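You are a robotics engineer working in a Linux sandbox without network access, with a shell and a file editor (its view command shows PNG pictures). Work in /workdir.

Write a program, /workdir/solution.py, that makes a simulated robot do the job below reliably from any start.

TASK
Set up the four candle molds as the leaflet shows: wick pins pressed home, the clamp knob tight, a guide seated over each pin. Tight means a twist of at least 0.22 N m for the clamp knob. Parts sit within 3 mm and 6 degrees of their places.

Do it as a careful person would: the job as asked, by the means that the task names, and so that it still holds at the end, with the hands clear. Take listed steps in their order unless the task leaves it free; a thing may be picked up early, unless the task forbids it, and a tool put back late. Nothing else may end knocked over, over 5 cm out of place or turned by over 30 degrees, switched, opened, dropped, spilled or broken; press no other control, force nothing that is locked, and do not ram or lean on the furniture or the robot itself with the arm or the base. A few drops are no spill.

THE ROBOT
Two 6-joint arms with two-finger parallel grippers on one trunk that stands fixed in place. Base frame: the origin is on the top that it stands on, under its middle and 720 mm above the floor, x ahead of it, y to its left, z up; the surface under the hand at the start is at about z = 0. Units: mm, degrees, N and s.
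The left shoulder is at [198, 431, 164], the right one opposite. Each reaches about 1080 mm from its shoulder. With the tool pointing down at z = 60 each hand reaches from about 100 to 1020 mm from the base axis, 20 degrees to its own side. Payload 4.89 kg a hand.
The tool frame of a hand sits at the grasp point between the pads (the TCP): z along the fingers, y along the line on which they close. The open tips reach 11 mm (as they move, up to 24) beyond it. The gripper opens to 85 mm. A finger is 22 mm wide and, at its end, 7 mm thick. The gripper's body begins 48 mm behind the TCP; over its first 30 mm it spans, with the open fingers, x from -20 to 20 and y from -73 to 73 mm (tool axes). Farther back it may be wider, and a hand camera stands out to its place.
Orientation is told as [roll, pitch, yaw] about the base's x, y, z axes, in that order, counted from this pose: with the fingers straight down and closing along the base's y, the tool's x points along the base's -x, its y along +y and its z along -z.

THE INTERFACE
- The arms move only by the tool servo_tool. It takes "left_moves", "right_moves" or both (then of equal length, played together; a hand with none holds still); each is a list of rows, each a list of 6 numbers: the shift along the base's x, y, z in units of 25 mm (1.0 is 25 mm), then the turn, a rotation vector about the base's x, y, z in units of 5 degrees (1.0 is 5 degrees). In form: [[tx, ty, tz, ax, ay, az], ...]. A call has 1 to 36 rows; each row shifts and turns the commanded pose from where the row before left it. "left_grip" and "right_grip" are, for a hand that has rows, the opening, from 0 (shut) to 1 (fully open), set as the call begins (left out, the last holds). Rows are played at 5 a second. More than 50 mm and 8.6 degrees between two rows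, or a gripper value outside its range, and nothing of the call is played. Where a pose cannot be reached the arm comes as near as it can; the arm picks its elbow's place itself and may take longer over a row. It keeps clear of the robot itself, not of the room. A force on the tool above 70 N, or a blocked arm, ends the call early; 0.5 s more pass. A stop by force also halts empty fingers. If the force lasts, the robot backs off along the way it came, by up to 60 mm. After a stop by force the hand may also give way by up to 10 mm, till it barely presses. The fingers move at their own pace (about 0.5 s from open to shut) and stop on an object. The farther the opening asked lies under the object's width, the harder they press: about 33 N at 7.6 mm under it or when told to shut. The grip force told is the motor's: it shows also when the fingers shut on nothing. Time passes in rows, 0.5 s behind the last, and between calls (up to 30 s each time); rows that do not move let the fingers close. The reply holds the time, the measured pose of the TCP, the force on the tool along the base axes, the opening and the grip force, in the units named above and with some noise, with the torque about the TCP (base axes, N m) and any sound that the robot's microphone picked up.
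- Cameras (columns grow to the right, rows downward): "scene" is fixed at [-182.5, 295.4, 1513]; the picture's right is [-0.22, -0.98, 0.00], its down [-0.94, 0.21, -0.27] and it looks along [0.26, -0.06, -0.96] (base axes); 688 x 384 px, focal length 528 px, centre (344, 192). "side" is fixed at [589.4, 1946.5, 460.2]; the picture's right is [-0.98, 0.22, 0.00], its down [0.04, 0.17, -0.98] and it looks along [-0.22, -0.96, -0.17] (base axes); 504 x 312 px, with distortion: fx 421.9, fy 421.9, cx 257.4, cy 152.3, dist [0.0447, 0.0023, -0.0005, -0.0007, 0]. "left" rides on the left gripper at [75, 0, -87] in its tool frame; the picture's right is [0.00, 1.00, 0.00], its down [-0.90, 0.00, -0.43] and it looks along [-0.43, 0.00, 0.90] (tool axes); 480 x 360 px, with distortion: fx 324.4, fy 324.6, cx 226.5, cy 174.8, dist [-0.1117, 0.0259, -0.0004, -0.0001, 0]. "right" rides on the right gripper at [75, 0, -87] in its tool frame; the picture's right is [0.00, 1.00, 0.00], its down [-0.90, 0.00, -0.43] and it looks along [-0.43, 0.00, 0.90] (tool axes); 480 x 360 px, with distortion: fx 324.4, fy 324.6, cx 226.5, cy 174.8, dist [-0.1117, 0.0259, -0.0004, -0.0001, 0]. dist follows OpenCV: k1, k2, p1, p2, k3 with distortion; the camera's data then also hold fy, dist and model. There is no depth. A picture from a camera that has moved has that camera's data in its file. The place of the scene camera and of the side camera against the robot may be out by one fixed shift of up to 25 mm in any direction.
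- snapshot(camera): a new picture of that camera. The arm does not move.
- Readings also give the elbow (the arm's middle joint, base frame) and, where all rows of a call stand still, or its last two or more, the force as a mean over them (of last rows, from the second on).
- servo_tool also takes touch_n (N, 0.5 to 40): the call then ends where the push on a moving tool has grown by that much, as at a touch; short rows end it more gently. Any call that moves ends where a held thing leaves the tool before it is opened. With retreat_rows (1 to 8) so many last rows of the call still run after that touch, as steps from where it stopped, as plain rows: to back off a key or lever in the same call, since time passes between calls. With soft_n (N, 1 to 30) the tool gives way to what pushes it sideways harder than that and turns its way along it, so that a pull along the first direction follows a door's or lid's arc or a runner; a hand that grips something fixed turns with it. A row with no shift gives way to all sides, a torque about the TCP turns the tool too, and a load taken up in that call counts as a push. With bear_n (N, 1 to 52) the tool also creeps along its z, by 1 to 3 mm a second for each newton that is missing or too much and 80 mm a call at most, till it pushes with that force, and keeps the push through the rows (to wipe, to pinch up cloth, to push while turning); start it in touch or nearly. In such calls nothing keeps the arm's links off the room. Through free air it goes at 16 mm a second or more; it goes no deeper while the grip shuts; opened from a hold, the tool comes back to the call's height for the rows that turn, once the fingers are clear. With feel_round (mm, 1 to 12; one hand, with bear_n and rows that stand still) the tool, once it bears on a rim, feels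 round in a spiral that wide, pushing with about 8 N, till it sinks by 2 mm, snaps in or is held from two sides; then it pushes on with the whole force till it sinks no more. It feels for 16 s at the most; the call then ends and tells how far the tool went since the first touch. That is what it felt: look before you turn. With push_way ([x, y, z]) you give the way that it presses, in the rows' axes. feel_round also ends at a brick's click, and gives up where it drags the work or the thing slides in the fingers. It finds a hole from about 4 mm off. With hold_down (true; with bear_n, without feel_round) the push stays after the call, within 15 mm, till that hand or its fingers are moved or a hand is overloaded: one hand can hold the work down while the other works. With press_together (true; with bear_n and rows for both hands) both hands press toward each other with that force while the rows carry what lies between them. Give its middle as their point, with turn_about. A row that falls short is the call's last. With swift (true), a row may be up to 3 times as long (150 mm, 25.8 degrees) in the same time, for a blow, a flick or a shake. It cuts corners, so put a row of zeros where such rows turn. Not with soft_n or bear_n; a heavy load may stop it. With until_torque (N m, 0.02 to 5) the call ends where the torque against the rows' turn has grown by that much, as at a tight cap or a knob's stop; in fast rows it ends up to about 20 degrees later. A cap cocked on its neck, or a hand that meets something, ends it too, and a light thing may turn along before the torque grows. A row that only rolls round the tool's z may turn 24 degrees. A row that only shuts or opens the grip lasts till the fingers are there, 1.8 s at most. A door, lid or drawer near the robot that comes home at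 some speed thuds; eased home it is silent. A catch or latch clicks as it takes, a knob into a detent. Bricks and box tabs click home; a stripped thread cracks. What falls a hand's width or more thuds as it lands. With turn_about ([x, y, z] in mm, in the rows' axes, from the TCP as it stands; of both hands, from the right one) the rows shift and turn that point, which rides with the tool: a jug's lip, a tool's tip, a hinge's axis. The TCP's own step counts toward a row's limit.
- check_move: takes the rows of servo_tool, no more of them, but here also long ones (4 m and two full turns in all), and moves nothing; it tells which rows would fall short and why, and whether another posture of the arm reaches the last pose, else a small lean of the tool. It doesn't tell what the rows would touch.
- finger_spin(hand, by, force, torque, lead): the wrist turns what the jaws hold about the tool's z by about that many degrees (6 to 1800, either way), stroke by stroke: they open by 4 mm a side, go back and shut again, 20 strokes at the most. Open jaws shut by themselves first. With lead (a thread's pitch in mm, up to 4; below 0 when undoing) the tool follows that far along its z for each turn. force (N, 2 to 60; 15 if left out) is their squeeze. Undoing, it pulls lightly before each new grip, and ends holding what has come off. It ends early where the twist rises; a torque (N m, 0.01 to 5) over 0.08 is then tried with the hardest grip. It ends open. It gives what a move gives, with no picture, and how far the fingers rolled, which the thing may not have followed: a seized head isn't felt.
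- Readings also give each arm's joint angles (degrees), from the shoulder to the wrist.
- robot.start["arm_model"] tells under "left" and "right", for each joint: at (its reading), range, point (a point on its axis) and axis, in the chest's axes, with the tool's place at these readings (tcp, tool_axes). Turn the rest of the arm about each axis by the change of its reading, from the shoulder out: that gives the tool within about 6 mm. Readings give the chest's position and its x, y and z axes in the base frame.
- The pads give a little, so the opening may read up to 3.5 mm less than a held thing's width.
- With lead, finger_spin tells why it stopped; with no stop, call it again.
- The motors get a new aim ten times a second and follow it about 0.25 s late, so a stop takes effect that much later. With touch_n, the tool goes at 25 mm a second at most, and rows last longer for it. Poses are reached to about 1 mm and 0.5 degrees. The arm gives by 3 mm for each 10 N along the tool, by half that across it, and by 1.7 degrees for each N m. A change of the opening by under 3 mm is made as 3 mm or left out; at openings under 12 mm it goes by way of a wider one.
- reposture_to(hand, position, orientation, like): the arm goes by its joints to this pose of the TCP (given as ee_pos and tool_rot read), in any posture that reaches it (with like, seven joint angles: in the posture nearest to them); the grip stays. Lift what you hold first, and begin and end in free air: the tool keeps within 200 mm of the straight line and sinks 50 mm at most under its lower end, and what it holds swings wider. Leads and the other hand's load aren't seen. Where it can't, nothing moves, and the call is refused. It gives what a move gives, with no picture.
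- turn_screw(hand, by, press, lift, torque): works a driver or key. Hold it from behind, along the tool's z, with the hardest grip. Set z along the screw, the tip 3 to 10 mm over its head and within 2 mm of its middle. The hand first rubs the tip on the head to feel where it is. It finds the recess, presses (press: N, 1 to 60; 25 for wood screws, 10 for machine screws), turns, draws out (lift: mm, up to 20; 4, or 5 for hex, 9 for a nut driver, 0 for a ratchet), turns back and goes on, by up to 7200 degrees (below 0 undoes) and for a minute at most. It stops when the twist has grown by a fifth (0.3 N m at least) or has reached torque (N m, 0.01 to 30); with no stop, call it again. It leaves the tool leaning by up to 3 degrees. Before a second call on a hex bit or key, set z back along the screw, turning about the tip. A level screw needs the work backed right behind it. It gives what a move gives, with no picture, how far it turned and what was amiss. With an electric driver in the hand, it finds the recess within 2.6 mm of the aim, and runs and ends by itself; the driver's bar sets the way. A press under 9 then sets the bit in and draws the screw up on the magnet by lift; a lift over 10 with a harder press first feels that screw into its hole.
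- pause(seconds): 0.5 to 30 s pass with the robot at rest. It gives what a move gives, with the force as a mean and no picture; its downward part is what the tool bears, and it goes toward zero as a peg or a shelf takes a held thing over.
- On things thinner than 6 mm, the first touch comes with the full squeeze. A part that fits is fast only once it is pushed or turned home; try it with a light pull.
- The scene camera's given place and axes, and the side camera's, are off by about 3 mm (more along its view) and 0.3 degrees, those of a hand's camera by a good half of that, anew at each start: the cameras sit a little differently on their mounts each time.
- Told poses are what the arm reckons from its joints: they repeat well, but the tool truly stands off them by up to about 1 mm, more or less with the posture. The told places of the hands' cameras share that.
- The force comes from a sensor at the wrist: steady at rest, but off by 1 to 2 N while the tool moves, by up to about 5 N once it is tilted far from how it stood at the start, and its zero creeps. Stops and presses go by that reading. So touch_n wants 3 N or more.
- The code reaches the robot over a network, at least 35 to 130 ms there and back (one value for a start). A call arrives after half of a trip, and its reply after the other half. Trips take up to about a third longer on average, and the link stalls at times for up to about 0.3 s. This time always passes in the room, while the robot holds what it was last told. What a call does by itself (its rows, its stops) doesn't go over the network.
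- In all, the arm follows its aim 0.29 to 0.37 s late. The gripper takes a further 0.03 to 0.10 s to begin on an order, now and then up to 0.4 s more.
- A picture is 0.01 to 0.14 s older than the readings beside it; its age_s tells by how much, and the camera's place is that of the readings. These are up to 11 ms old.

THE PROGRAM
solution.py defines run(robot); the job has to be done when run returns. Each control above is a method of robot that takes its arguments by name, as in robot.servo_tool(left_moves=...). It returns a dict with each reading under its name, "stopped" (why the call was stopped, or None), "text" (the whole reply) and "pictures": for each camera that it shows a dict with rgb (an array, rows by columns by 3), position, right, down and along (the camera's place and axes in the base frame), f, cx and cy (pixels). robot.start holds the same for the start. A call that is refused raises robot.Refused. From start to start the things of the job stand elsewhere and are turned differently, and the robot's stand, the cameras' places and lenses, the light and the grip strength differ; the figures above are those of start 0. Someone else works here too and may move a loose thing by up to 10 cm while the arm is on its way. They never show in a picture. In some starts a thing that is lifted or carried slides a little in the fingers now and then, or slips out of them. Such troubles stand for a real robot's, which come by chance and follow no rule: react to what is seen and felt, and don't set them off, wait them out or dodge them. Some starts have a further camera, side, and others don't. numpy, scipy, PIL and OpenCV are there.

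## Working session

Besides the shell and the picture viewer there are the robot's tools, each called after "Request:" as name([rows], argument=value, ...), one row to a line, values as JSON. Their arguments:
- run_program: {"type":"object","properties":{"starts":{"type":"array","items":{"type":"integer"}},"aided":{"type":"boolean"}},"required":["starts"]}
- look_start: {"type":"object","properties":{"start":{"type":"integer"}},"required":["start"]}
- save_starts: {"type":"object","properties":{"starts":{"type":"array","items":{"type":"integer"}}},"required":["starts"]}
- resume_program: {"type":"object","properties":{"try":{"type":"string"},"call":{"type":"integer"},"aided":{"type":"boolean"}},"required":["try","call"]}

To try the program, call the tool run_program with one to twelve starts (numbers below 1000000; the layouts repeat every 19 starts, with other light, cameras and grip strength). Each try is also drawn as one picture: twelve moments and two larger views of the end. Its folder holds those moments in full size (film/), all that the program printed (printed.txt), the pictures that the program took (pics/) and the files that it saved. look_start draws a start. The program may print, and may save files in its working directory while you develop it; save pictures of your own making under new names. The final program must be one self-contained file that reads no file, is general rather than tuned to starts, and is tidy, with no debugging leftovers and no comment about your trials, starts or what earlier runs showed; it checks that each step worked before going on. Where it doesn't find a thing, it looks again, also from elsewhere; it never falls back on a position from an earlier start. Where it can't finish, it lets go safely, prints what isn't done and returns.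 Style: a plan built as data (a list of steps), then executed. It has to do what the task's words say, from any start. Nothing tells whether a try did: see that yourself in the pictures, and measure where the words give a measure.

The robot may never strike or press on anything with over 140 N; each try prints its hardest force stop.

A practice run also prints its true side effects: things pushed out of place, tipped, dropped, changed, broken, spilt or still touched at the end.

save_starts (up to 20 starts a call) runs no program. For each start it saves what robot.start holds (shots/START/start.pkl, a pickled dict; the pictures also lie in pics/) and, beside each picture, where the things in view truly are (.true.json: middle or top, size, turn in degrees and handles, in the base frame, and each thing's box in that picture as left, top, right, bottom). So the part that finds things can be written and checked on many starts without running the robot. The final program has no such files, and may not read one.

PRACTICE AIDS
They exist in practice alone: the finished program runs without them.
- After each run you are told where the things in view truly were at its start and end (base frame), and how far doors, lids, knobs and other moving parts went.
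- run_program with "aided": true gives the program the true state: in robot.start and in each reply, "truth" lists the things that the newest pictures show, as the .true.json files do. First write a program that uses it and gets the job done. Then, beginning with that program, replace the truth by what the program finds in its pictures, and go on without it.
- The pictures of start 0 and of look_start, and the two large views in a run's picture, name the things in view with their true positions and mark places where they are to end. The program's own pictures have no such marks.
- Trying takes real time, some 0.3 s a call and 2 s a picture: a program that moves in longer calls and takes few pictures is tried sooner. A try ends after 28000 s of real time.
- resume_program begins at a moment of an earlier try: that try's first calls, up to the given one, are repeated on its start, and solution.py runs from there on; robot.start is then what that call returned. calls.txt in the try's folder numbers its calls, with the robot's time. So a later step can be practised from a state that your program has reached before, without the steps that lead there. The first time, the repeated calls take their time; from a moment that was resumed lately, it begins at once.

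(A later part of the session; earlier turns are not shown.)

```bash
cd /workdir; cat src/30_parts.py src/40_arms.py
```

```text
# ---------------------------------------------------------------------------
# The parts. Each one's frame lies in the middle of its underside.
# ---------------------------------------------------------------------------

POCKETS = [(42.0, 42.0), (-42.0, 42.0), (-42.0, -42.0), (42.0, -42.0)]
RACK_SLOTS = (-60.0, -20.0, 20.0, 60.0)
PIN_LENGTH, STUD_TOP = 115.0, 124.0


def lobe(index):
    angle = np.radians(np.linspace(-14, 14, 7))
    radius = 17.15 + 1.45 * np.cos(6 * angle)
    line = np.r_[np.c_[radius * np.cos(angle), radius * np.sin(angle)], [(0.0, 0.0)]]
    return apply(turn(z=60 * index), np.r_[np.c_[line, np.full(8, 13.0)], np.c_[line, np.full(8, 26.0)]])


BASE = Shape([Solid(brick((-85, 85), (-85, 85), (17.9, 18)), "slate"), Solid(brick((-85, 85), (-85, 85), (0, 17.9))),
              Solid(drum(4.5, 18, STUD_TOP))])
OPEN_POCKETS = [Shape([], [Rim(27.6, (x, y, 18), "dark")]) for x, y in POCKETS]
SEAL = Shape([Solid(drum(27, 0, 14), "red"), Solid(drum(21.3, 14, 23, 19.8), "red")])
TUBE = Shape([Solid(drum(24, 0, 74.9)), Solid(drum(27, 60, 65), "either")], [Rim(21.8, (0, 0, 75), "dark")])
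PLATE = Shape([Solid(brick((-75, 75), (-75, 75), (0, 5)), "dark"), Solid(drum(13, 5, 23))],
              [rim for x, y in POCKETS for rim in bore(25, x, y, 0.01, 5, "light")])
KNOB = Shape([Solid(lobe(index), "green") for index in range(6)] + [Solid(drum(15.9, 13, 26), "green")])
GUIDE = Shape([Solid(brick((-28, 28), (-6, 6), (7.5, 19)), "yellow"), Solid(drum(8, 7.5, 19), "yellow")],
              [Rim(2.3, (0, 0, 19.1), "dark")])
RACK = Shape([Solid(brick((-80, 80), (-25, 25), (0, 5)), "wood"), Solid(brick((-80, 80), (-15, 15), (5, 35)), "wood")])
LYING_TUBE = Shape([Solid(drum(24, 0, 74.9), "shaded"), Solid(drum(27, 60, 65), "shaded")])
PIN = Shape([Solid(drum(2, 0, PIN_LENGTH), "either")])


def finger_bodies(opening):
    """Convex bodies in the tool frame that cover the fingers as the hand's camera sees them."""
    tip, inner, knuckle = tip_depth(opening), opening / 2, 44 + 0.18 * opening
    pad = brick((-11, 11.5), (inner, inner + 8), (tip - 38, tip))
    heel = np.r_[brick((-11, 12), (inner + 4, inner + 11), (tip - 9,)),
                 brick((-14, 14.5), (inner, inner + 15), (tip - 38,))]
    links = np.r_[brick((-18, 19), (inner - 1, inner + 20), (tip - 38,)),
                  brick((-18, 19), (min(inner, 12) - 1, knuckle + 14), (-75,))]
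    return [body * (1, side, 1) for body in (pad, heel, links) for side in (-1, 1)]


@dataclass(frozen=True)
class Hold:
    """A way to take a part: the pads close on its axis at a height, and the tips reach a depth beyond."""
    width: float
    squeeze: float          # the opening asked for
    height: float
    depth: float
    yaws: tuple             # of the tool, against the part
    leans: tuple = (0,)

    @property
    def opening(self):
        return min(FULL_OPENING, self.width + 24)

    @property
    def release(self):
        return self.width + 14

    def grasp(self, yaw, lean):
        """The tool's pose in the part's frame."""
        return tool_at(0, 0, self.height, yaw, lean) @ shift(z=self.depth - tip_depth(self.width))


@dataclass(frozen=True)
class Mark:
    """A patch of a material that shows from above at a height: a rounded rectangle, perhaps with holes."""
    material: str
    height: float
    half: tuple
    radius: float = 0.0
    holes: tuple = ()       # (x, y, radius) each

    def zones(self, points):
        """Which of these level points lie on the patch, and which in a band around it."""
        out = np.abs(points) - self.half
        depth = length(np.maximum(out, 0)) + np.minimum(out.max(-1), 0) - self.radius
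        inside = depth <= 0
        for x, y, radius in self.holes:
            inside &= length(points - (x, y)) > radius
        return inside, abs(depth - 6) < 3.5


@dataclass(frozen=True, eq=False)
class Rest:
    """A way in which a part lies on the table."""
    shape: Shape
    marks: tuple
    period: float = 0.0     # the turn about the vertical after which it looks the same; 0 if it is round
    holds: tuple = ()
    attitude: np.ndarray = field(default_factory=lambda: np.eye(4))
    lookalikes: tuple = ()  # turns about the vertical that only a fit of the shape tells apart


@dataclass(frozen=True, eq=False)
class Kind:
    name: str
    count: int
    boxes: tuple            # the room it takes: (xs, ys, zs, radius) each
    rests: tuple            # the first is the upright one, and its first hold is the one for fitting

    @property
    def upright(self):
        return self.rests[0]

    def rest_at(self, pose):
        return max(self.rests, key=lambda rest: rest.attitude[2, :3] @ pose[2, :3])

    @property
    def height(self):
        return max(zs[1] for _, _, zs, _ in self.boxes)

    def blocks(self, pose):
        return [block(pose, *box) for box in self.boxes]

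    def spheres(self, pose):
        """Small spheres that fill it, at this pose."""
        points = []
        for xs, ys, zs, radius in self.boxes:
            spans = np.array([xs, ys, zs], float) + np.outer((radius, radius, 0), (-1, 1))
            grid = brick(*(np.linspace(low, high, 2 + int((high - low) / 20)) for low, high in spans))
            if radius:
                grid[:, :2] *= np.minimum(1, radius / np.maximum(length(grid[:, :2]), 1e-6))[:, None]
            points.append(grid)
        points = apply(pose, np.vstack(points))
        return np.c_[points, np.zeros(len(points))]


def round_box(radius, low, high):
    return (0, 0), (0, 0), (low, high), radius


def square_box(x, y, low, high):
    return (-x, x), (-y, y), (low, high), 0


ANY_YAW, BOSS_FLATS, HALF_TURNS = tuple(range(0, 360, 15)), tuple(np.arange(0, 360, 22.5)), (0, 180)
POCKET_HOLES = tuple((x, y, 27) for x, y in POCKETS)
KNOB_FLATS, LEANS, SLANTS = tuple(range(0, 360, 60)), (15, 30, 45, 60, 72), (45, -45, 55, -55, 65, -65, 72, -72, 35, -35)

base = Kind("mold base", 1, (square_box(85, 85, 0, 18), round_box(4.5, 18, STUD_TOP)), (
    Rest(BASE, (Mark("slate", 18, (84, 84), 0, POCKET_HOLES),), 90),))
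rack = Kind("pin rack", 1, (square_box(80, 25, 0, 5), square_box(80, 15, 5, 35)), (
    Rest(RACK, (Mark("wood", 20, (80, 22)),), 180),))
seal = Kind("rubber seal", 4, (round_box(27, 0, 14), round_box(21.3, 14, 23)), (
    Rest(SEAL, (Mark("red", 14, (0, 0), 26),), 0, (Hold(53, 48.5, 14, 6, ANY_YAW), Hold(53, 47, 14, 5, ANY_YAW, LEANS))),))
pin = Kind("wick pin", 4, (round_box(2, 0, PIN_LENGTH),), (
    Rest(PIN, (), 0, (Hold(4, 0, 69, 24.4, ANY_YAW),)),))
tube = Kind("mold tube", 4, (round_box(24, 0, 75), round_box(27, 60, 65)), (
    Rest(TUBE, (Mark("hollow", 75, (0, 0), 20), Mark("metal", 71, (0, 0), 27, ((0, 0, 21),))), 0,
         (Hold(54, 42, 62.5, 12, ANY_YAW), Hold(54, 42, 62.5, 14, ANY_YAW, LEANS))),
    Rest(LYING_TUBE, (Mark("metal", 30, (36, 23)),), 360, (Hold(48, 36, 35, 10, HALF_TURNS, SLANTS),),
         shift(-37.5, 0, 24) @ turn(y=87.2), (180,))))
plate = Kind("clamp plate", 1, (square_box(75, 75, 0, 5), round_box(13, 5, 23)), (
    Rest(PLATE, (Mark("black", 5, (74, 74), 0, POCKET_HOLES),), 90,
         (Hold(24, 0, 15, 7.5, BOSS_FLATS), Hold(24, 0, 21, 5, BOSS_FLATS, LEANS[:3]))),))
knob = Kind("clamp knob", 1, (round_box(18.6, 13, 26), round_box(11, 0, 13)), (
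    Rest(KNOB, (Mark("green", 21, (0, 0), 17),), 60,
         (Hold(34, 20, 20, 10, KNOB_FLATS), Hold(34, 20, 20, 8, KNOB_FLATS, LEANS)), lookalikes=(20, -20)),))
guide = Kind("pin guide", 4, (square_box(28, 8, 0, 19),), (
    Rest(GUIDE, (Mark("yellow", 14, (27, 6.5)),), 180,
         (Hold(56, 46, 13, 7, (90, 270)), Hold(56, 46, 16, 6, (90, 270), LEANS), Hold(16, 5, 13, 7, HALF_TURNS),
          Hold(16, 5, 16, 5, HALF_TURNS, LEANS))),))
KINDS = (base, rack, plate, seal, tube, knob, guide, pin)


@dataclass(eq=False)
class Thing:
    kind: Kind
    state: str = "lost"         # lost, loose, held or fitted
    carrier: "Thing" = None     # the thing that it sits in and moves with
    relative: np.ndarray = None
    site: int = None            # the pocket that it is fitted in or over
    moved: bool = False         # whether it has been put down in the open already

    @property
    def pose(self):
        """Where it is or, if it is lost, where it was last; None if it was never seen."""
        return self.relative if self.carrier is None else self.carrier.pose @ self.relative

    @property
    def rest(self):
        return self.kind.rest_at(self.pose)

    def put(self, state, pose, carrier=None, site=None):
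        self.state, self.carrier, self.site = state, carrier, site
        self.relative = pose if carrier is None else inverse(carrier.pose) @ pose
# ---------------------------------------------------------------------------
# Moving one arm, and finding ways for it that keep clear of everything.
# ---------------------------------------------------------------------------

MAST = [post(np.eye(4), 48, 0, 60), block(np.eye(4), (-90, 65), (-25, 25), (70, 108)),
        block(shift(z=100) @ turn(y=-15), (-36, 36), (-36, 36), (0, 1000))]
CRUISE_FLOOR = 150.0        # nothing of a travelling hand or its load hangs lower
HUBS = (560, 420), (430, 520), (650, 520), (340, 460)   # reaches and heights of the wrist for detours
SELF_GAP = 41.0             # the arm keeps this far from its own column and upper arm


class Trouble(Exception):
    """A step did not go as it should."""


class Arm:
    def __init__(self, robot, name):
        self.robot, self.name = robot, name
        first_axis = robot.start["arm_model"][name]["point"][0]
        self.kinematics = Kinematics(np.add(first_axis, robot.start["chest position"]))
        self.note(robot.start)
        self.aim = self.pose
        self.tint = table_tint(robot.start["pictures"][name])
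        self.mount = np.eye(4)      # the correction of its camera's told place
        self.calibrated = False
        self.held = None            # the thing in its fingers
        self.hold = None            # the way in which it has taken that thing
        self.grip = np.eye(4)       # that thing's pose in the tool frame

    def note(self, reply):
        def reading(key):
            return np.array(reply[f"{self.name}_{key}"], float)
        self.pose = shift(*reading("ee_pos"))
        self.pose[:3, :3] = Rotation.from_euler("xyz", reading("tool_rot"), degrees=True).as_matrix()
        self.pose = self.pose @ TOOL_DOWN
        self.opening = float(reading("grip_width"))
        self.force = reading("mean force" if f"{self.name}_mean force" in reply else "ft_force")
        self.moment = reading("moment")
        self.reply = reply

    def play(self, poses, opening=None, **options):
        """Sends the hand through the poses; returns why it was stopped, or None."""
        poses = list(poses)
        if opening is not None:
            options[f"{self.name}_grip"] = float(np.clip(opening / FULL_OPENING, 0.0, 1.0))
        for first in range(0, len(poses), 36):
            stretch = [self.aim] + poses[first:first + 36]
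            rows = [np.r_[(place_of(end) - place_of(start)) / 25, rotation_between(start, end) / 5].round(5).tolist()
                    for start, end in zip(stretch, stretch[1:])]
            self.note(self.robot.servo_tool(**{f"{self.name}_moves": rows}, **options))
            self.aim = self.pose if self.reply["stopped"] else stretch[-1]
            if self.reply["stopped"]: log("   stop", self.name, self.reply["stopped"][:90], self.opening, desc(self.pose @ TOOL_DOWN), self.force, self.reply["clock"])  #dev
            if "hear" in self.reply["text"] or "sound" in self.reply["text"]: log("   SOUND", [l for l in self.reply["text"].splitlines() if "hear" in l or "sound" in l], self.reply["clock"])  #dev
            self.check_load()
            if self.reply["stopped"]:
                return self.reply["stopped"]
        return None

    def check_load(self):
        """Fingers that have closed to the opening asked for are empty."""
        if self.held and self.opening < self.hold.squeeze + 1.0:
            thing, self.held = self.held, None
            thing.put("lost", self.pose @ self.grip)
            raise Trouble(f"the {thing.kind.name} has left the {self.name} hand")

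    def feel_to(self, pose, force, step=5.0):
        """Goes straight toward a pose until the hand meets a force; returns whether it did."""
        return bool(self.play(along(straight(self.aim, pose), step, 4)[1:], touch_n=force))

    def settle(self, pose):
        """Takes out what the hand stands off a pose that it has been sent to, in free air."""
        for _ in range(3):
            off = place_of(pose) - place_of(self.pose)
            if length(off[:2]) < 0.6 and abs(off[2]) < 0.8 and length(rotation_between(self.pose, pose)) < 0.45:
                break
            self.aim = self.pose
            self.play([*along(straight(self.pose, pose), 10, 4)[1:], pose])
        self.aim = pose

    def stay(self, rows=2, opening=None, **options):
        return self.play([self.aim] * rows, opening, **options)

    def follow(self, legs, opening=None):
        """Runs along legs through free air, easing to a halt after each."""
        step, swing = (30.0, 6.0) if self.held else (42.0, 7.5)
        poses = []
        for leg in legs:
            stretch = along(leg, step, swing, eased=True)
            poses += [*stretch[1:], stretch[-1]]
        stopped = self.play(poses + poses[-1:], opening)
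        if stopped:
            raise Trouble(f"the {self.name} arm was stopped: {stopped}")

    def spheres(self, poses, opening, load=None):
        """Groups of spheres on the arm at tool poses; None if it can't take them all."""
        poses = np.reshape(poses, (-1, 4, 4))
        postures = self.kinematics.postures(poses)
        groups = self.kinematics.links(postures)
        if groups is None or (np.abs(np.diff(postures[:, 5])) > 180).any():
            return None
        groups["hand"] = carried(poses, hand_spheres(opening))
        groups["load"] = carried(poses, np.zeros((0, 4)) if load is None else load)
        return groups

    def body(self, pose):
        """All the spheres of the arm and its load at one pose."""
        postures = self.kinematics.postures(pose)
        parts = [*(self.kinematics.links(postures, checked=False)).values(),
                 carried(pose[None], hand_spheres(self.opening))]
        return np.concatenate(parts + ([carried(pose[None], self.load())] if self.held else []), 1)

    def column(self):
        """The spheres of the part of it that never moves."""
        return beads(self.kinematics.shoulder - 130 * UP, self.kinematics.shoulder + 15 * UP, 62, 5)[None]

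    def load(self):
        return self.held.kind.spheres(self.grip) if self.held else None


class ImaginedArm(Arm):
    """A copy of an arm that moves in thought only."""

    def __init__(self, arm):
        vars(self).update(vars(arm))

    def play(self, poses, opening=None, **options):
        self.pose = self.aim = list(poses)[-1]
        self.opening = self.opening if opening is None else opening


class Space:
    """What one arm has to keep clear of, with its fingers at an opening and a load in them."""

    def __init__(self, arm, blocks, other, opening, load):
        self.arm, self.blocks, self.other, self.opening, self.load = arm, blocks, other, opening, load

    def room(self, poses, near=False):
        """The room to spare at these poses. Near its work, the hand may come close and the load may touch."""
        groups = self.arm.spheres(poses, self.opening, self.load)
        if groups is None:
            return -np.inf
        hand, load = groups["hand"], groups["load"]
        front = np.concatenate([hand, groups["wrist"]], 1)
        limbs = np.concatenate([groups["upper arm"], groups["forearm"], groups["wrist"]], 1)
        trunk = np.concatenate([groups["column"], groups["upper arm"]], 1)
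        tests = [lambda: 10 * (hand[..., 2] - hand[..., 3]).min(),
                 lambda: gap_to_blocks(hand, self.blocks) - (2 if near else 14),
                 lambda: gap_to_blocks(limbs, self.blocks) - 8,
                 lambda: gap_to_blocks(np.concatenate([hand, limbs], 1), MAST) - 6,
                 lambda: gap_between(front, trunk) - SELF_GAP,
                 lambda: gap_between(groups["forearm"], groups["column"]) - SELF_GAP,
                 lambda: gap_between(np.concatenate([hand, load, limbs], 1), self.other) - SELF_GAP]
        if load.size:
            tests += [lambda: gap_between(load, trunk) - 8,
                      lambda: gap_to_blocks(load, MAST + ([] if near else self.blocks)) - (0 if near else 16)]
        least = np.inf
        for test in tests:
            least = min(least, test())
            if least < 0:
                break
        return least

    def passable(self, leg, near=False):
        poses = along(leg, 10.0 if near else 16.0, 5.0)
        return all(self.room(poses[::stride], near) >= 0 for stride in ((6, 1) if len(poses) > 18 else (1,)))

    def swing(self, start, end):
        """The leg on which the arm's posture changes evenly."""
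        first, last = self.arm.kinematics.postures(np.array([start, end]))
        return lambda shares: self.arm.kinematics.poses(first + np.outer(shares, last - first))

    def exits(self, pose):
        """Ways from a pose up to cruising height, each as its corner poses."""
        lowest = min((group[..., 2] - group[..., 3]).min() for group in
                     (carried(pose[None], spheres) for spheres in (hand_spheres(self.opening), self.load)
                      if spheres is not None))
        outward = (place_of(pose) - self.arm.kinematics.shoulder) * (1, 1, 0)
        back = -pose[:3, 2] / max(-pose[2, 2], 0.3)
        for extra in (0, 130, 250):
            rise = CRUISE_FLOOR + extra - lowest
            if rise < 3:
                yield [pose]
                continue
            yield [pose, shift(z=rise) @ pose]
            for clear in (60, 100):
                if clear < rise:
                    middle = shift(*clear * back) @ pose
                    yield [pose, middle, shift(*outward * 90 / length(outward) + (rise - clear) * UP) @ middle]

    def open_exits(self, pose, most=3):
        ways = (way for way in self.exits(pose)
                if self.room(way[-1], near=len(way) == 1) >= 0
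                and all(self.passable(straight(a, b), near=True) for a, b in zip(way, way[1:])))
        return list(itertools.islice(ways, most))

    def hubs(self, pose, most=4):
        """Upright poses high over the table to which the arm can swing from this one."""
        heading, *_, twist = self.arm.kinematics.postures(pose)[0]
        hubs = self.arm.kinematics.poses(np.array([(heading + aside, reach, height, 0, 0, twist)
                                                   for aside in (0, -25, 25, -50, 50) for reach, height in HUBS]))
        return list(itertools.islice((hub for hub in hubs if self.passable(self.swing(pose, hub))), most))

    def way(self, start, end):
        """Legs from one pose to another; None if no clear ones are found."""
        if apart(start, end) < 40 and length(rotation_between(start, end)) < 20:
            if self.passable(straight(start, end), near=True):
                return [straight(start, end)]
        ends = self.open_exits(start) or [next(self.exits(start))], self.open_exits(end)
        for by_hubs in (False, True):
            outs, backs = ([(way, [hub]) for way in ways for hub in self.hubs(way[-1])][:6] if by_hubs
                           else [(way, []) for way in ways] for ways in ends)
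            for first, last in sorted(itertools.product(range(len(outs)), range(len(backs))), key=sum):
                (out, out_hub), (back, back_hub) = outs[first], backs[last]
                stations = [out[-1], *out_hub, *back_hub, back[-1]]
                swings = [self.swing(a, b) for a, b in zip(stations, stations[1:])]
                if self.passable(swings[len(out_hub)]):
                    return ([straight(a, b) for a, b in zip(out, out[1:])] + swings
                            + [straight(a, b) for a, b in zip(back[::-1], back[-2::-1])])
        return None
```

```bash
cd /workdir; cat src/50_finding.py src/60_bench.py src/65_search.py
```

```text
# ---------------------------------------------------------------------------
# Finding parts: the pictures are laid flat on the table and searched for each
# part's marks; where these show, the part's shape is fitted.
# ---------------------------------------------------------------------------

TABLE = (-90.0, 630.0), (-820.0, 820.0)     # the spans in x and y that are searched
PITCH = 2.5
LEAFLET_HALF, LEAFLET_LENGTH, LEAFLET_LEAN = 210.0, 303.0, 27.7
LEAFLET = Shape([Solid(brick((0, 1), (-LEAFLET_HALF, LEAFLET_HALF), (0, LEAFLET_LENGTH)), "paper")])


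def evidence(views, material, points):
    """From 1 where the points show the material to -1 where they show another; 0 where they are hidden."""
    total, weights = np.zeros((2, *points.shape[:2]), np.float32)
    for view in views:
        local = view.local(points)
        pixels = view.lens(local)
        steepness = np.maximum(view.eye[2] - points[..., 2], 0) / length(local)
        weight = view.shows(pixels) * (local[..., 2] > 0) * (steepness ** 10 + 0.002)
        total += weight * (2 * view.read(view.material(material), pixels).clip(0, 1) - 1)
        weights += weight
    return total / (weights + 1e-6)


def plane(pose, xs, ys):
    """A grid of points in a pose's own x and y."""
    return apply(pose, np.stack(np.meshgrid(xs, ys, [0.0], indexing="ij"), -1)[:, :, 0])


def marked_places(rest, views, region, level):
    """The places (score, pose) in a region at which the marks show, the plainest first."""
    xs, ys = (np.arange(low, high, PITCH) for low, high in region)
    maps = [evidence(views, mark.material, plane(shift(z=level + mark.height), xs, ys)) for mark in rest.marks]
    size = max(length(np.array(mark.half)) + mark.radius for mark in rest.marks)
    span = np.arange(-int(size / PITCH) - 4, int(size / PITCH) + 5) * PITCH
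    yaws = np.arange(0, rest.period or 1, min(15, 400 / size))
    scores = np.zeros((len(yaws), len(xs), len(ys)), np.float32)
    for score, yaw in zip(scores, yaws):
        for mark, shown in zip(rest.marks, maps):
            inside, band = mark.zones(plane(turn(z=-yaw), span, span)[..., :2])
            for layer, kernel in ((shown, inside / inside.sum()), (np.maximum(shown, 0), band / -band.sum())):
                score += cv2.filter2D(layer, -1, kernel, borderType=cv2.BORDER_CONSTANT) / len(maps)
    best, places = scores.max(0), []
    while best.max() >= 0.22 and len(places) < 25:
        i, j = np.unravel_index(best.argmax(), best.shape)
        place = shift(xs[i], ys[j], level) @ turn(z=yaws[scores[:, i, j].argmax()])
        if evidence(views, "table", apply(shift(xs[i], ys[j]), circle(size + 12, 0))[None]).clip(0, 1).mean() > 0.25:
            places.append((float(best[i, j]), place))
        best[np.hypot(*np.meshgrid(xs - xs[i], ys - ys[j], indexing="ij")) < max(25, 0.9 * size)] = -1
    return places


def share_in_view(shape, pose, view):
    corners = np.vstack(shape.bodies(pose))
    return (view.shows(view.pixels(corners)) & (view.local(corners)[:, 2] > 0)).mean()


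def refit(shape, rest, pose, views, slack):
    """Fits a part that rests on something level to the picture that shows it best."""
    view = max(views, key=lambda view: share_in_view(shape, pose, view) ** 4 / length(view.eye - place_of(pose)))
    reach = max(3.0, slack * view.focal[0] / length(view.eye - place_of(pose)))
    place = pose @ inverse(rest.attitude)
    fits = [fit_shape(shape, place @ turn(z=yaw) @ rest.attitude, [view],
                      (slack, slack, 0, 0, 0, slack if rest.period else 0),
                      (reach, max(3.0, reach / 2), 3, 2, 2), pivot=shift(*place_of(place)))
            for yaw in (0, *rest.lookalikes)]
    if rest.period == 360: log("   ends", [round(fit.match, 2) for fit in fits], level=2)  #dev
    return max(fits, key=lambda fit: fit.match)


def sightings(kind, views, region, level=0.0):
    """The poses at which parts of a kind lie in a region, the surest first."""
    found = []
    for rest in kind.rests:
        for score, place in marked_places(rest, views, region, level) if rest.marks else ():
            fit = refit(rest.shape, rest, place @ rest.attitude, views, 5.0)
            log("   sighting", kind.name, kind.rests.index(rest), round(score, 2), desc(place), round(fit.match, 2), round(fit.seen, 2), level=2)  #dev
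            if fit.good(0.4, 0.5) and score + fit.match > 1.05:
                found.append((score + fit.match, fit.pose, place))
    poses, places = [], []
    for _, pose, place in sorted(found, key=lambda entry: -entry[0]):
        if all(apart(place, other) > 30 for other in places):
            poses.append(pose)
            places.append(place)
    return poses


def leaflet_pose(views):
    """Where the leaflet's lower edge stands, facing the robot at the back of the table; None if it isn't seen."""
    xs, ys = np.arange(400.0, 740.0, 4.0), np.arange(-700.0, 700.0, 4.0)
    paper, best, pose = evidence(views, "paper", plane(shift(z=3), xs, ys)), 0.45, None
    for yaw in range(-20, 21, 2):
        x, y, _ = np.moveaxis(plane(turn(z=-yaw), np.arange(-112, 113, 4), np.arange(-240, 241, 4)), 2, 0)
        sheet = (abs(x - 10) < 10) & (abs(y) < LEAFLET_HALF)
        around = (abs(x) < 20) & (abs(y) < LEAFLET_HALF + 24) & ~sheet
        scores = sum(cv2.filter2D(layer, -1, kernel, borderType=cv2.BORDER_CONSTANT)
                     for layer, kernel in ((paper, sheet / sheet.sum()), (paper.clip(0, 1), around / -around.sum())))
        if scores.max() > best:
            i, j = np.unravel_index(scores.argmax(), scores.shape)
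            best, pose = scores.max(), shift(xs[i], ys[j]) @ turn(z=yaw) @ turn(y=LEAFLET_LEAN)
    if pose is None:
        return None
    fit = fit_shape(LEAFLET, pose, views, (5, 10, 0, 0, 0, 2), (10, 6, 3, 3))
    corners = apply(fit.pose, brick((0,), (-LEAFLET_HALF, LEAFLET_HALF), (10,)))
    log("   leaflet", desc(pose), desc(fit.pose), round(best, 2), round(fit.match, 2))  #dev
    return fit.pose if sum(view.shows(view.pixels(corners), 10) for view in views).all() else None


def table_end(views):
    """How far to the right the pictures show the table to reach."""
    ys = np.arange(-400.0, -1000.0, -5.0)
    shown = (evidence(views, "table", plane(np.eye(4), np.arange(200.0, 620.0, 5.0), ys)) > 0.3).mean(0) > 0.3
    return ys[np.argmin(np.r_[shown[1:], False])]
# ---------------------------------------------------------------------------
# The bench: what is known of it, and the two arms' travel over it.
# ---------------------------------------------------------------------------

# Postures (heading, reach, height) in which an arm waits while the other works.
PARKING = [(-110, 400, 460), (-70, 380, 460), (-150, 400, 460), (-40, 400, 460), (-20, 380, 480), (-5, 380, 480),
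           (-10, 600, 480), (-10, 330, 600), (15, 600, 500)]
# The back of the table, where other things stand, and the wall behind it.
BACK = [block(np.eye(4), (640, 900), (-2000, 2000), (0, 135)), block(np.eye(4), (790, 900), (-2000, 2000), (0, 1500))]
BALL = np.r_[circle(0.7, -0.7, corners=8), circle(1, 0, corners=8), circle(0.7, 0.7, corners=8), [UP, -UP]]


class NoWay(Trouble):
    """An arm can't get to a pose."""


class Bench:
    def __init__(self, robot):
        self.robot = robot
        self.arms = [Arm(robot, "left"), Arm(robot, "right")]
        self.things = [Thing(kind) for kind in KINDS for _ in range(kind.count)]
        self.base, self.rack = self.of(base)[0], self.of(rack)[0]
        self.leaflet = None
        self.views = []         # the pictures of the last search
        self.tight = self.reviewed = False
        body = self.arms[1].body(self.arms[1].pose)[0]
        self.side = min(-590.0, (body[:, 1] - body[:, 3]).min() - 20)   # the room is known to be free as far as this y

    def other(self, arm):
        return self.arms[arm is self.arms[0]]

    def of(self, kind, *states):
        return [thing for thing in self.things if thing.kind is kind and (thing.state in states or not states)]

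    def lost(self):
        return [thing for thing in self.things if thing.state == "lost"]

    def standing(self):
        return [thing for thing in self.things if thing.state in ("loose", "fitted")]

    def fitted(self, kind, site):
        return next((thing for thing in self.of(kind, "fitted") if thing.site == site), None)

    def imagined(self, *members):
        """A copy of the bench on which to try things out in thought, and the copies of these arms or things."""
        twins = {thing: copy.copy(thing) for thing in self.things} | {arm: ImaginedArm(arm) for arm in self.arms}
        bench = copy.copy(self)
        bench.things, bench.arms = [twins[thing] for thing in self.things], [twins[arm] for arm in self.arms]
        bench.base, bench.rack = twins[self.base], twins[self.rack]
        for thing in bench.things:
            thing.carrier = twins.get(thing.carrier)
        for arm in bench.arms:
            arm.held = twins.get(arm.held)
        return bench, *(twins[member] for member in members)

    def without(self, thing):
        """The bench as it would be with one thing gone."""
        bench, thing = self.imagined(thing)
        bench.things.remove(thing)
        return bench

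    def shape_of(self, thing):
        """A thing's shape together with all that sits in it."""
        shape = thing.rest.shape
        for other in self.standing():
            if other.carrier is thing:
                shape += other.rest.shape.hiding().moved(other.relative) if other.kind is pin \
                    else other.rest.shape.moved(other.relative)
        if thing is self.base:
            shape = sum((rim for site, rim in enumerate(OPEN_POCKETS) if not self.fitted(seal, site)), shape)
        return shape

    def blocks(self, ignore=()):
        if self.leaflet is None:
            leaflet = block(shift(500) @ turn(y=LEAFLET_LEAN), (0, 30), (-2000, 2000), (0, LEAFLET_LENGTH))
        else:
            leaflet = block(self.leaflet, (0, 30), (-LEAFLET_HALF - 2, LEAFLET_HALF + 2), (0, LEAFLET_LENGTH))
        return (BACK + [block(np.eye(4), (-900, 900), (-2000, self.side), (0, 1500)), leaflet]
                + [item for thing in self.standing() if thing not in ignore for item in thing.kind.blocks(thing.pose)])

    def space(self, arm, opening=None, ignore=(), other_at=None):
        """The room for an arm; unless the other's pose is given, that one is taken to make way."""
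        other = self.other(arm)
        return Space(arm, self.blocks(ignore), other.column() if other_at is None else other.body(other_at),
                     arm.opening if opening is None else opening, arm.load())

    def parkings(self, arm):
        """The poses in which this arm can wait clear of the room."""
        space = self.space(arm)
        poses = arm.kinematics.poses(np.array([(*posture, 0, 0, posture[0] / 3) for posture in PARKING], float))
        return (pose for pose in poses if space.room(pose) >= 0)

    def go(self, arm, pose, opening=None, then=()):
        """Brings the hand to a pose; the other arm first makes way for that and for the poses to follow."""
        other = self.other(arm)
        alone = self.space(arm, opening)
        if alone.room(pose, near=True) < 0 or alone.way(arm.aim, pose) is None:
            raise NoWay(f"the {arm.name} hand has no room where it is to go")
        for attempt in range(2):
            for parked in itertools.chain([other.aim], self.parkings(other)):
                space = self.space(arm, opening, other_at=parked)
                if Space(arm, [], space.other, space.opening, space.load).room([pose, *then], near=True) < 0:
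                    continue
                legs = space.way(arm.aim, pose)
                aside = [] if parked is other.aim else legs and self.space(other, other_at=arm.aim).way(other.aim, parked)
                if legs and aside is not None:
                    if aside:
                        other.follow(aside)
                    arm.follow(legs, opening)
                    arm.settle(pose)
                    return
            if attempt == 0:
                self.park(arm)
        raise NoWay(f"the {arm.name} arm finds no clear way")

    def can_go(self, arm, pose, then=(), opening=None):
        bench, arm = self.imagined(arm)
        try:
            bench.go(arm, pose, opening, then)
        except NoWay:
            return False
        return True

    def park(self, arm):
        space = self.space(arm, other_at=self.other(arm).aim)
        legs = next(filter(None, (space.way(arm.aim, pose) for pose in self.parkings(arm))), None)
        if legs:
            arm.follow(legs)

    def look(self, arm):
        """A picture from the hand's camera, without the robot."""
        picture = self.robot.snapshot(camera=arm.name)["pictures"][arm.name]
        view, other = View(picture, arm.tint, arm.mount), self.other(arm)
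        links = arm.kinematics.links(arm.kinematics.postures(arm.pose), checked=False)
        spheres = np.r_[links["column"][0], links["upper arm"][0], other.body(other.pose)[0]]
        spheres = spheres[(spheres[:, 2] > 130) & (spheres[:, 3] > 14) & (view.local(spheres[:, :3])[:, 2] > 0)]
        view.blind = (view.silhouette([apply(arm.pose, body) for body in finger_bodies(arm.opening)], 4)
                      | view.silhouette([sphere[:3] + sphere[3] * BALL for sphere in spheres])
                      | view.silhouette([item.corners for item in MAST[1:]]))
        view.arm = arm
        keep(self, arm, view, picture)  #dev
        return view
# ---------------------------------------------------------------------------
# Looking for what is lost, and checking on what is known.
# ---------------------------------------------------------------------------

# Where the hands' cameras look over the table from: (arm, x, y, z, the tool's yaw, its lean).
VIEWPOINTS = [(0, 400, 400, 520, 0, 25), (0, 330, 620, 420, 35, 45), (0, 300, 170, 480, 0, 42),
              (1, 400, -400, 520, 0, 25), (1, 300, -170, 480, 0, 42), (1, 300, 0, 470, 0, -12),
              (1, 230, -60, 450, -90, 10), (1, 420, -150, 420, 45, 45), (1, 300, -330, 480, -90, -10),
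              (1, 330, -330, 480, -55, -5), (0, 230, 60, 450, 90, 10), (0, 420, 150, 420, -45, 45),
              (0, 290, 470, 480, 90, 0), (0, 300, 300, 470, 0, -12), (1, 300, -300, 470, 0, -12)]
CAMERA_IN_TOOL = (75.0, 0.0, -87.0)


def seeing_from(x, y, z, yaw, lean):
    """The tool's pose that has its camera at this place."""
    return tool_at(x, y, z, yaw, lean) @ shift(*np.negative(CAMERA_IN_TOOL))


def nearest_arms(bench, thing):
    return sorted(bench.arms, key=lambda arm: apart(shift(*arm.kinematics.shoulder), thing.pose))


def viewpoints(bench):
    """Arms and poses to look from: over the last places of lost things, then over the whole table."""
    for thing in [thing for thing in bench.lost() if thing.pose is not None]:
        arm = min(nearest_arms(bench, thing), key=lambda arm: arm.held is not None)
        for yaw in sorted(range(0, 360, 90), key=lambda yaw: abs(wrap(yaw - yaw_of(arm.pose @ TOOL_DOWN)))):
            if thing.state == "lost":
                yield arm, seeing_from(*apply(shift(*place_of(thing.pose)[:2]) @ turn(z=yaw), (50, 0, 430)), yaw, 25)
    for index, *camera in VIEWPOINTS:
        yield bench.arms[index], seeing_from(*camera)


def unladen(view):
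    """A view without what its own hand holds."""
    arm = view.arm
    return view.without(arm.held.rest.shape.mask(arm.pose @ arm.grip, view, 5)) if arm.held else view


def take_stock(bench, views, kinds):
    """Brings the places of the loose and lost things of these kinds up to date with the pictures."""
    for kind in kinds:
        things = [thing for thing in bench.of(kind, "loose", "lost") if thing.carrier is None]
        if not things:
            continue
        covers = [] if bench.leaflet is None else [(LEAFLET, bench.leaflet)]
        if kind is not base and bench.base.state != "lost":
            covers.append((bench.shape_of(bench.base), bench.base.pose))
        open_views = views
        for shape, pose in covers:
            open_views = [view.without(shape.mask(pose, view)) for view in open_views]
        things = [thing for thing in things if thing.state == "lost"
                  or max(share_in_view(thing.rest.shape, thing.pose, view) for view in open_views) > 0.9]
        hidden = [thing for thing in bench.of(kind, "loose") if thing not in things]
        poses = [pose for pose in sightings(kind, open_views, TABLE)
                 if all(apart(pose, thing.pose) > 25 for thing in hidden)][:len(things)]
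        for thing in things:
            thing.state = "lost"
        while poses:
            thing, index = min(itertools.product(things, range(len(poses))), key=lambda pair: (
                1e4 if pair[0].pose is None else apart(pair[0].pose, poses[pair[1]])))
            pose = poses.pop(index)
            if thing.pose is not None and kind.rest_at(pose) is kind.upright:
                pose = aligned(pose, thing.pose, kind.upright.period)
            thing.put("loose", pose)
            things.remove(thing)
    if bench.rack.state == "loose":
        for thing, slot in zip(bench.of(pin), RACK_SLOTS):
            if thing.pose is None:
                thing.put("loose", bench.rack.pose @ shift(slot, 0, 5), bench.rack)


def all_found(bench):
    return bench.leaflet is not None and not bench.lost()


def search(bench):
    """Looks from one place after another until everything is found."""
    bench.views = []
    for arm, pose in viewpoints(bench):
        try:
            bench.go(arm, pose, None if arm.held else FULL_OPENING)
        except NoWay:
            continue
        bench.views.append(unladen(bench.look(arm)))
        bench.side = min(bench.side, table_end(bench.views) - 60)
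        if bench.leaflet is None:
            bench.leaflet = leaflet_pose(bench.views)
        take_stock(bench, bench.views, [kind for kind in KINDS if bench.of(kind, "lost")])
        if all_found(bench):
            take_stock(bench, bench.views, KINDS)
        log("  looked", arm.name, len(bench.views), "lost:", [thing.kind.name for thing in bench.lost()], bench.leaflet is None)  #dev
        if all_found(bench):
            return
    raise Trouble("not found: " + ", ".join([thing.kind.name for thing in bench.lost()] or ["leaflet"]))


def sight(bench, thing, view, slack, least=0.6):
    """Corrects a thing's pose from a picture; if it is not where it should be, it counts as lost."""
    view = unladen(view)
    for other in bench.standing():
        if other is not thing and other.carrier is None and other.kind.height >= thing.kind.height \
                and apart(other.pose, thing.pose) < 250:
            view = view.without(bench.shape_of(other).mask(other.pose, view))
    fit = refit(bench.shape_of(thing), thing.rest, thing.pose, [view], slack)
    log("  sight", thing.kind.name, desc(inverse(thing.pose) @ fit.pose), round(fit.match, 2), round(fit.seen, 2))  #dev
    if not fit.good(least, 0.1):
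        thing.state = "lost"
        raise Trouble(f"the {thing.kind.name} is not where it was")
    thing.put(thing.state, fit.pose, thing.carrier, thing.site)


def calibrate(bench, index):
    """Learns how a hand's camera sits on its mount by looking at the base from all round."""
    arm, views = bench.arms[index], []
    x, y = place_of(bench.base.pose)[:2]
    for yaw, height in zip(range(-180, 180, 72), (320, 175, 175, 320, 175)):
        pose = tool_at(x, y, height, yaw)
        views.append(pose)
    poses, views = sorted(views, key=lambda pose: arm.kinematics.postures(pose)[0, 5]), []
    for pose in poses:
        try:
            bench.go(arm, pose, FULL_OPENING)
        except NoWay:
            continue
        views.append(bench.look(arm))
    if len(views) < 3:
        raise Trouble(f"the {arm.name} camera can't be brought round the base")
    fit = fit_shape(bench.shape_of(bench.base), bench.base.pose, views, (10, 10, 0, 0, 0, 5), (12, 8, 4, 2, 2),
                    mount_slack=(3, 3, 3, 0.3, 0.3, 0.3))
    log("  mount", arm.name, len(views), desc(fit.mount), desc(fit.pose), round(fit.match, 2))  #dev
    if not fit.good(0.7):
        bench.base.state = "lost"
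        raise Trouble("the mold base is not where it was")
    arm.mount, arm.calibrated = arm.mount @ fit.mount, True
    bench.base.put("loose", fit.pose)
    for view in bench.views:
        if view.arm is arm:
            view.pose = view.pose @ fit.mount
    for thing in bench.standing():
        if thing.carrier is None and thing is not bench.base:
            fit = refit(thing.rest.shape, thing.rest, thing.pose, bench.views, 4.0)
            if fit.good(0.5):
                thing.put("loose", fit.pose)
```

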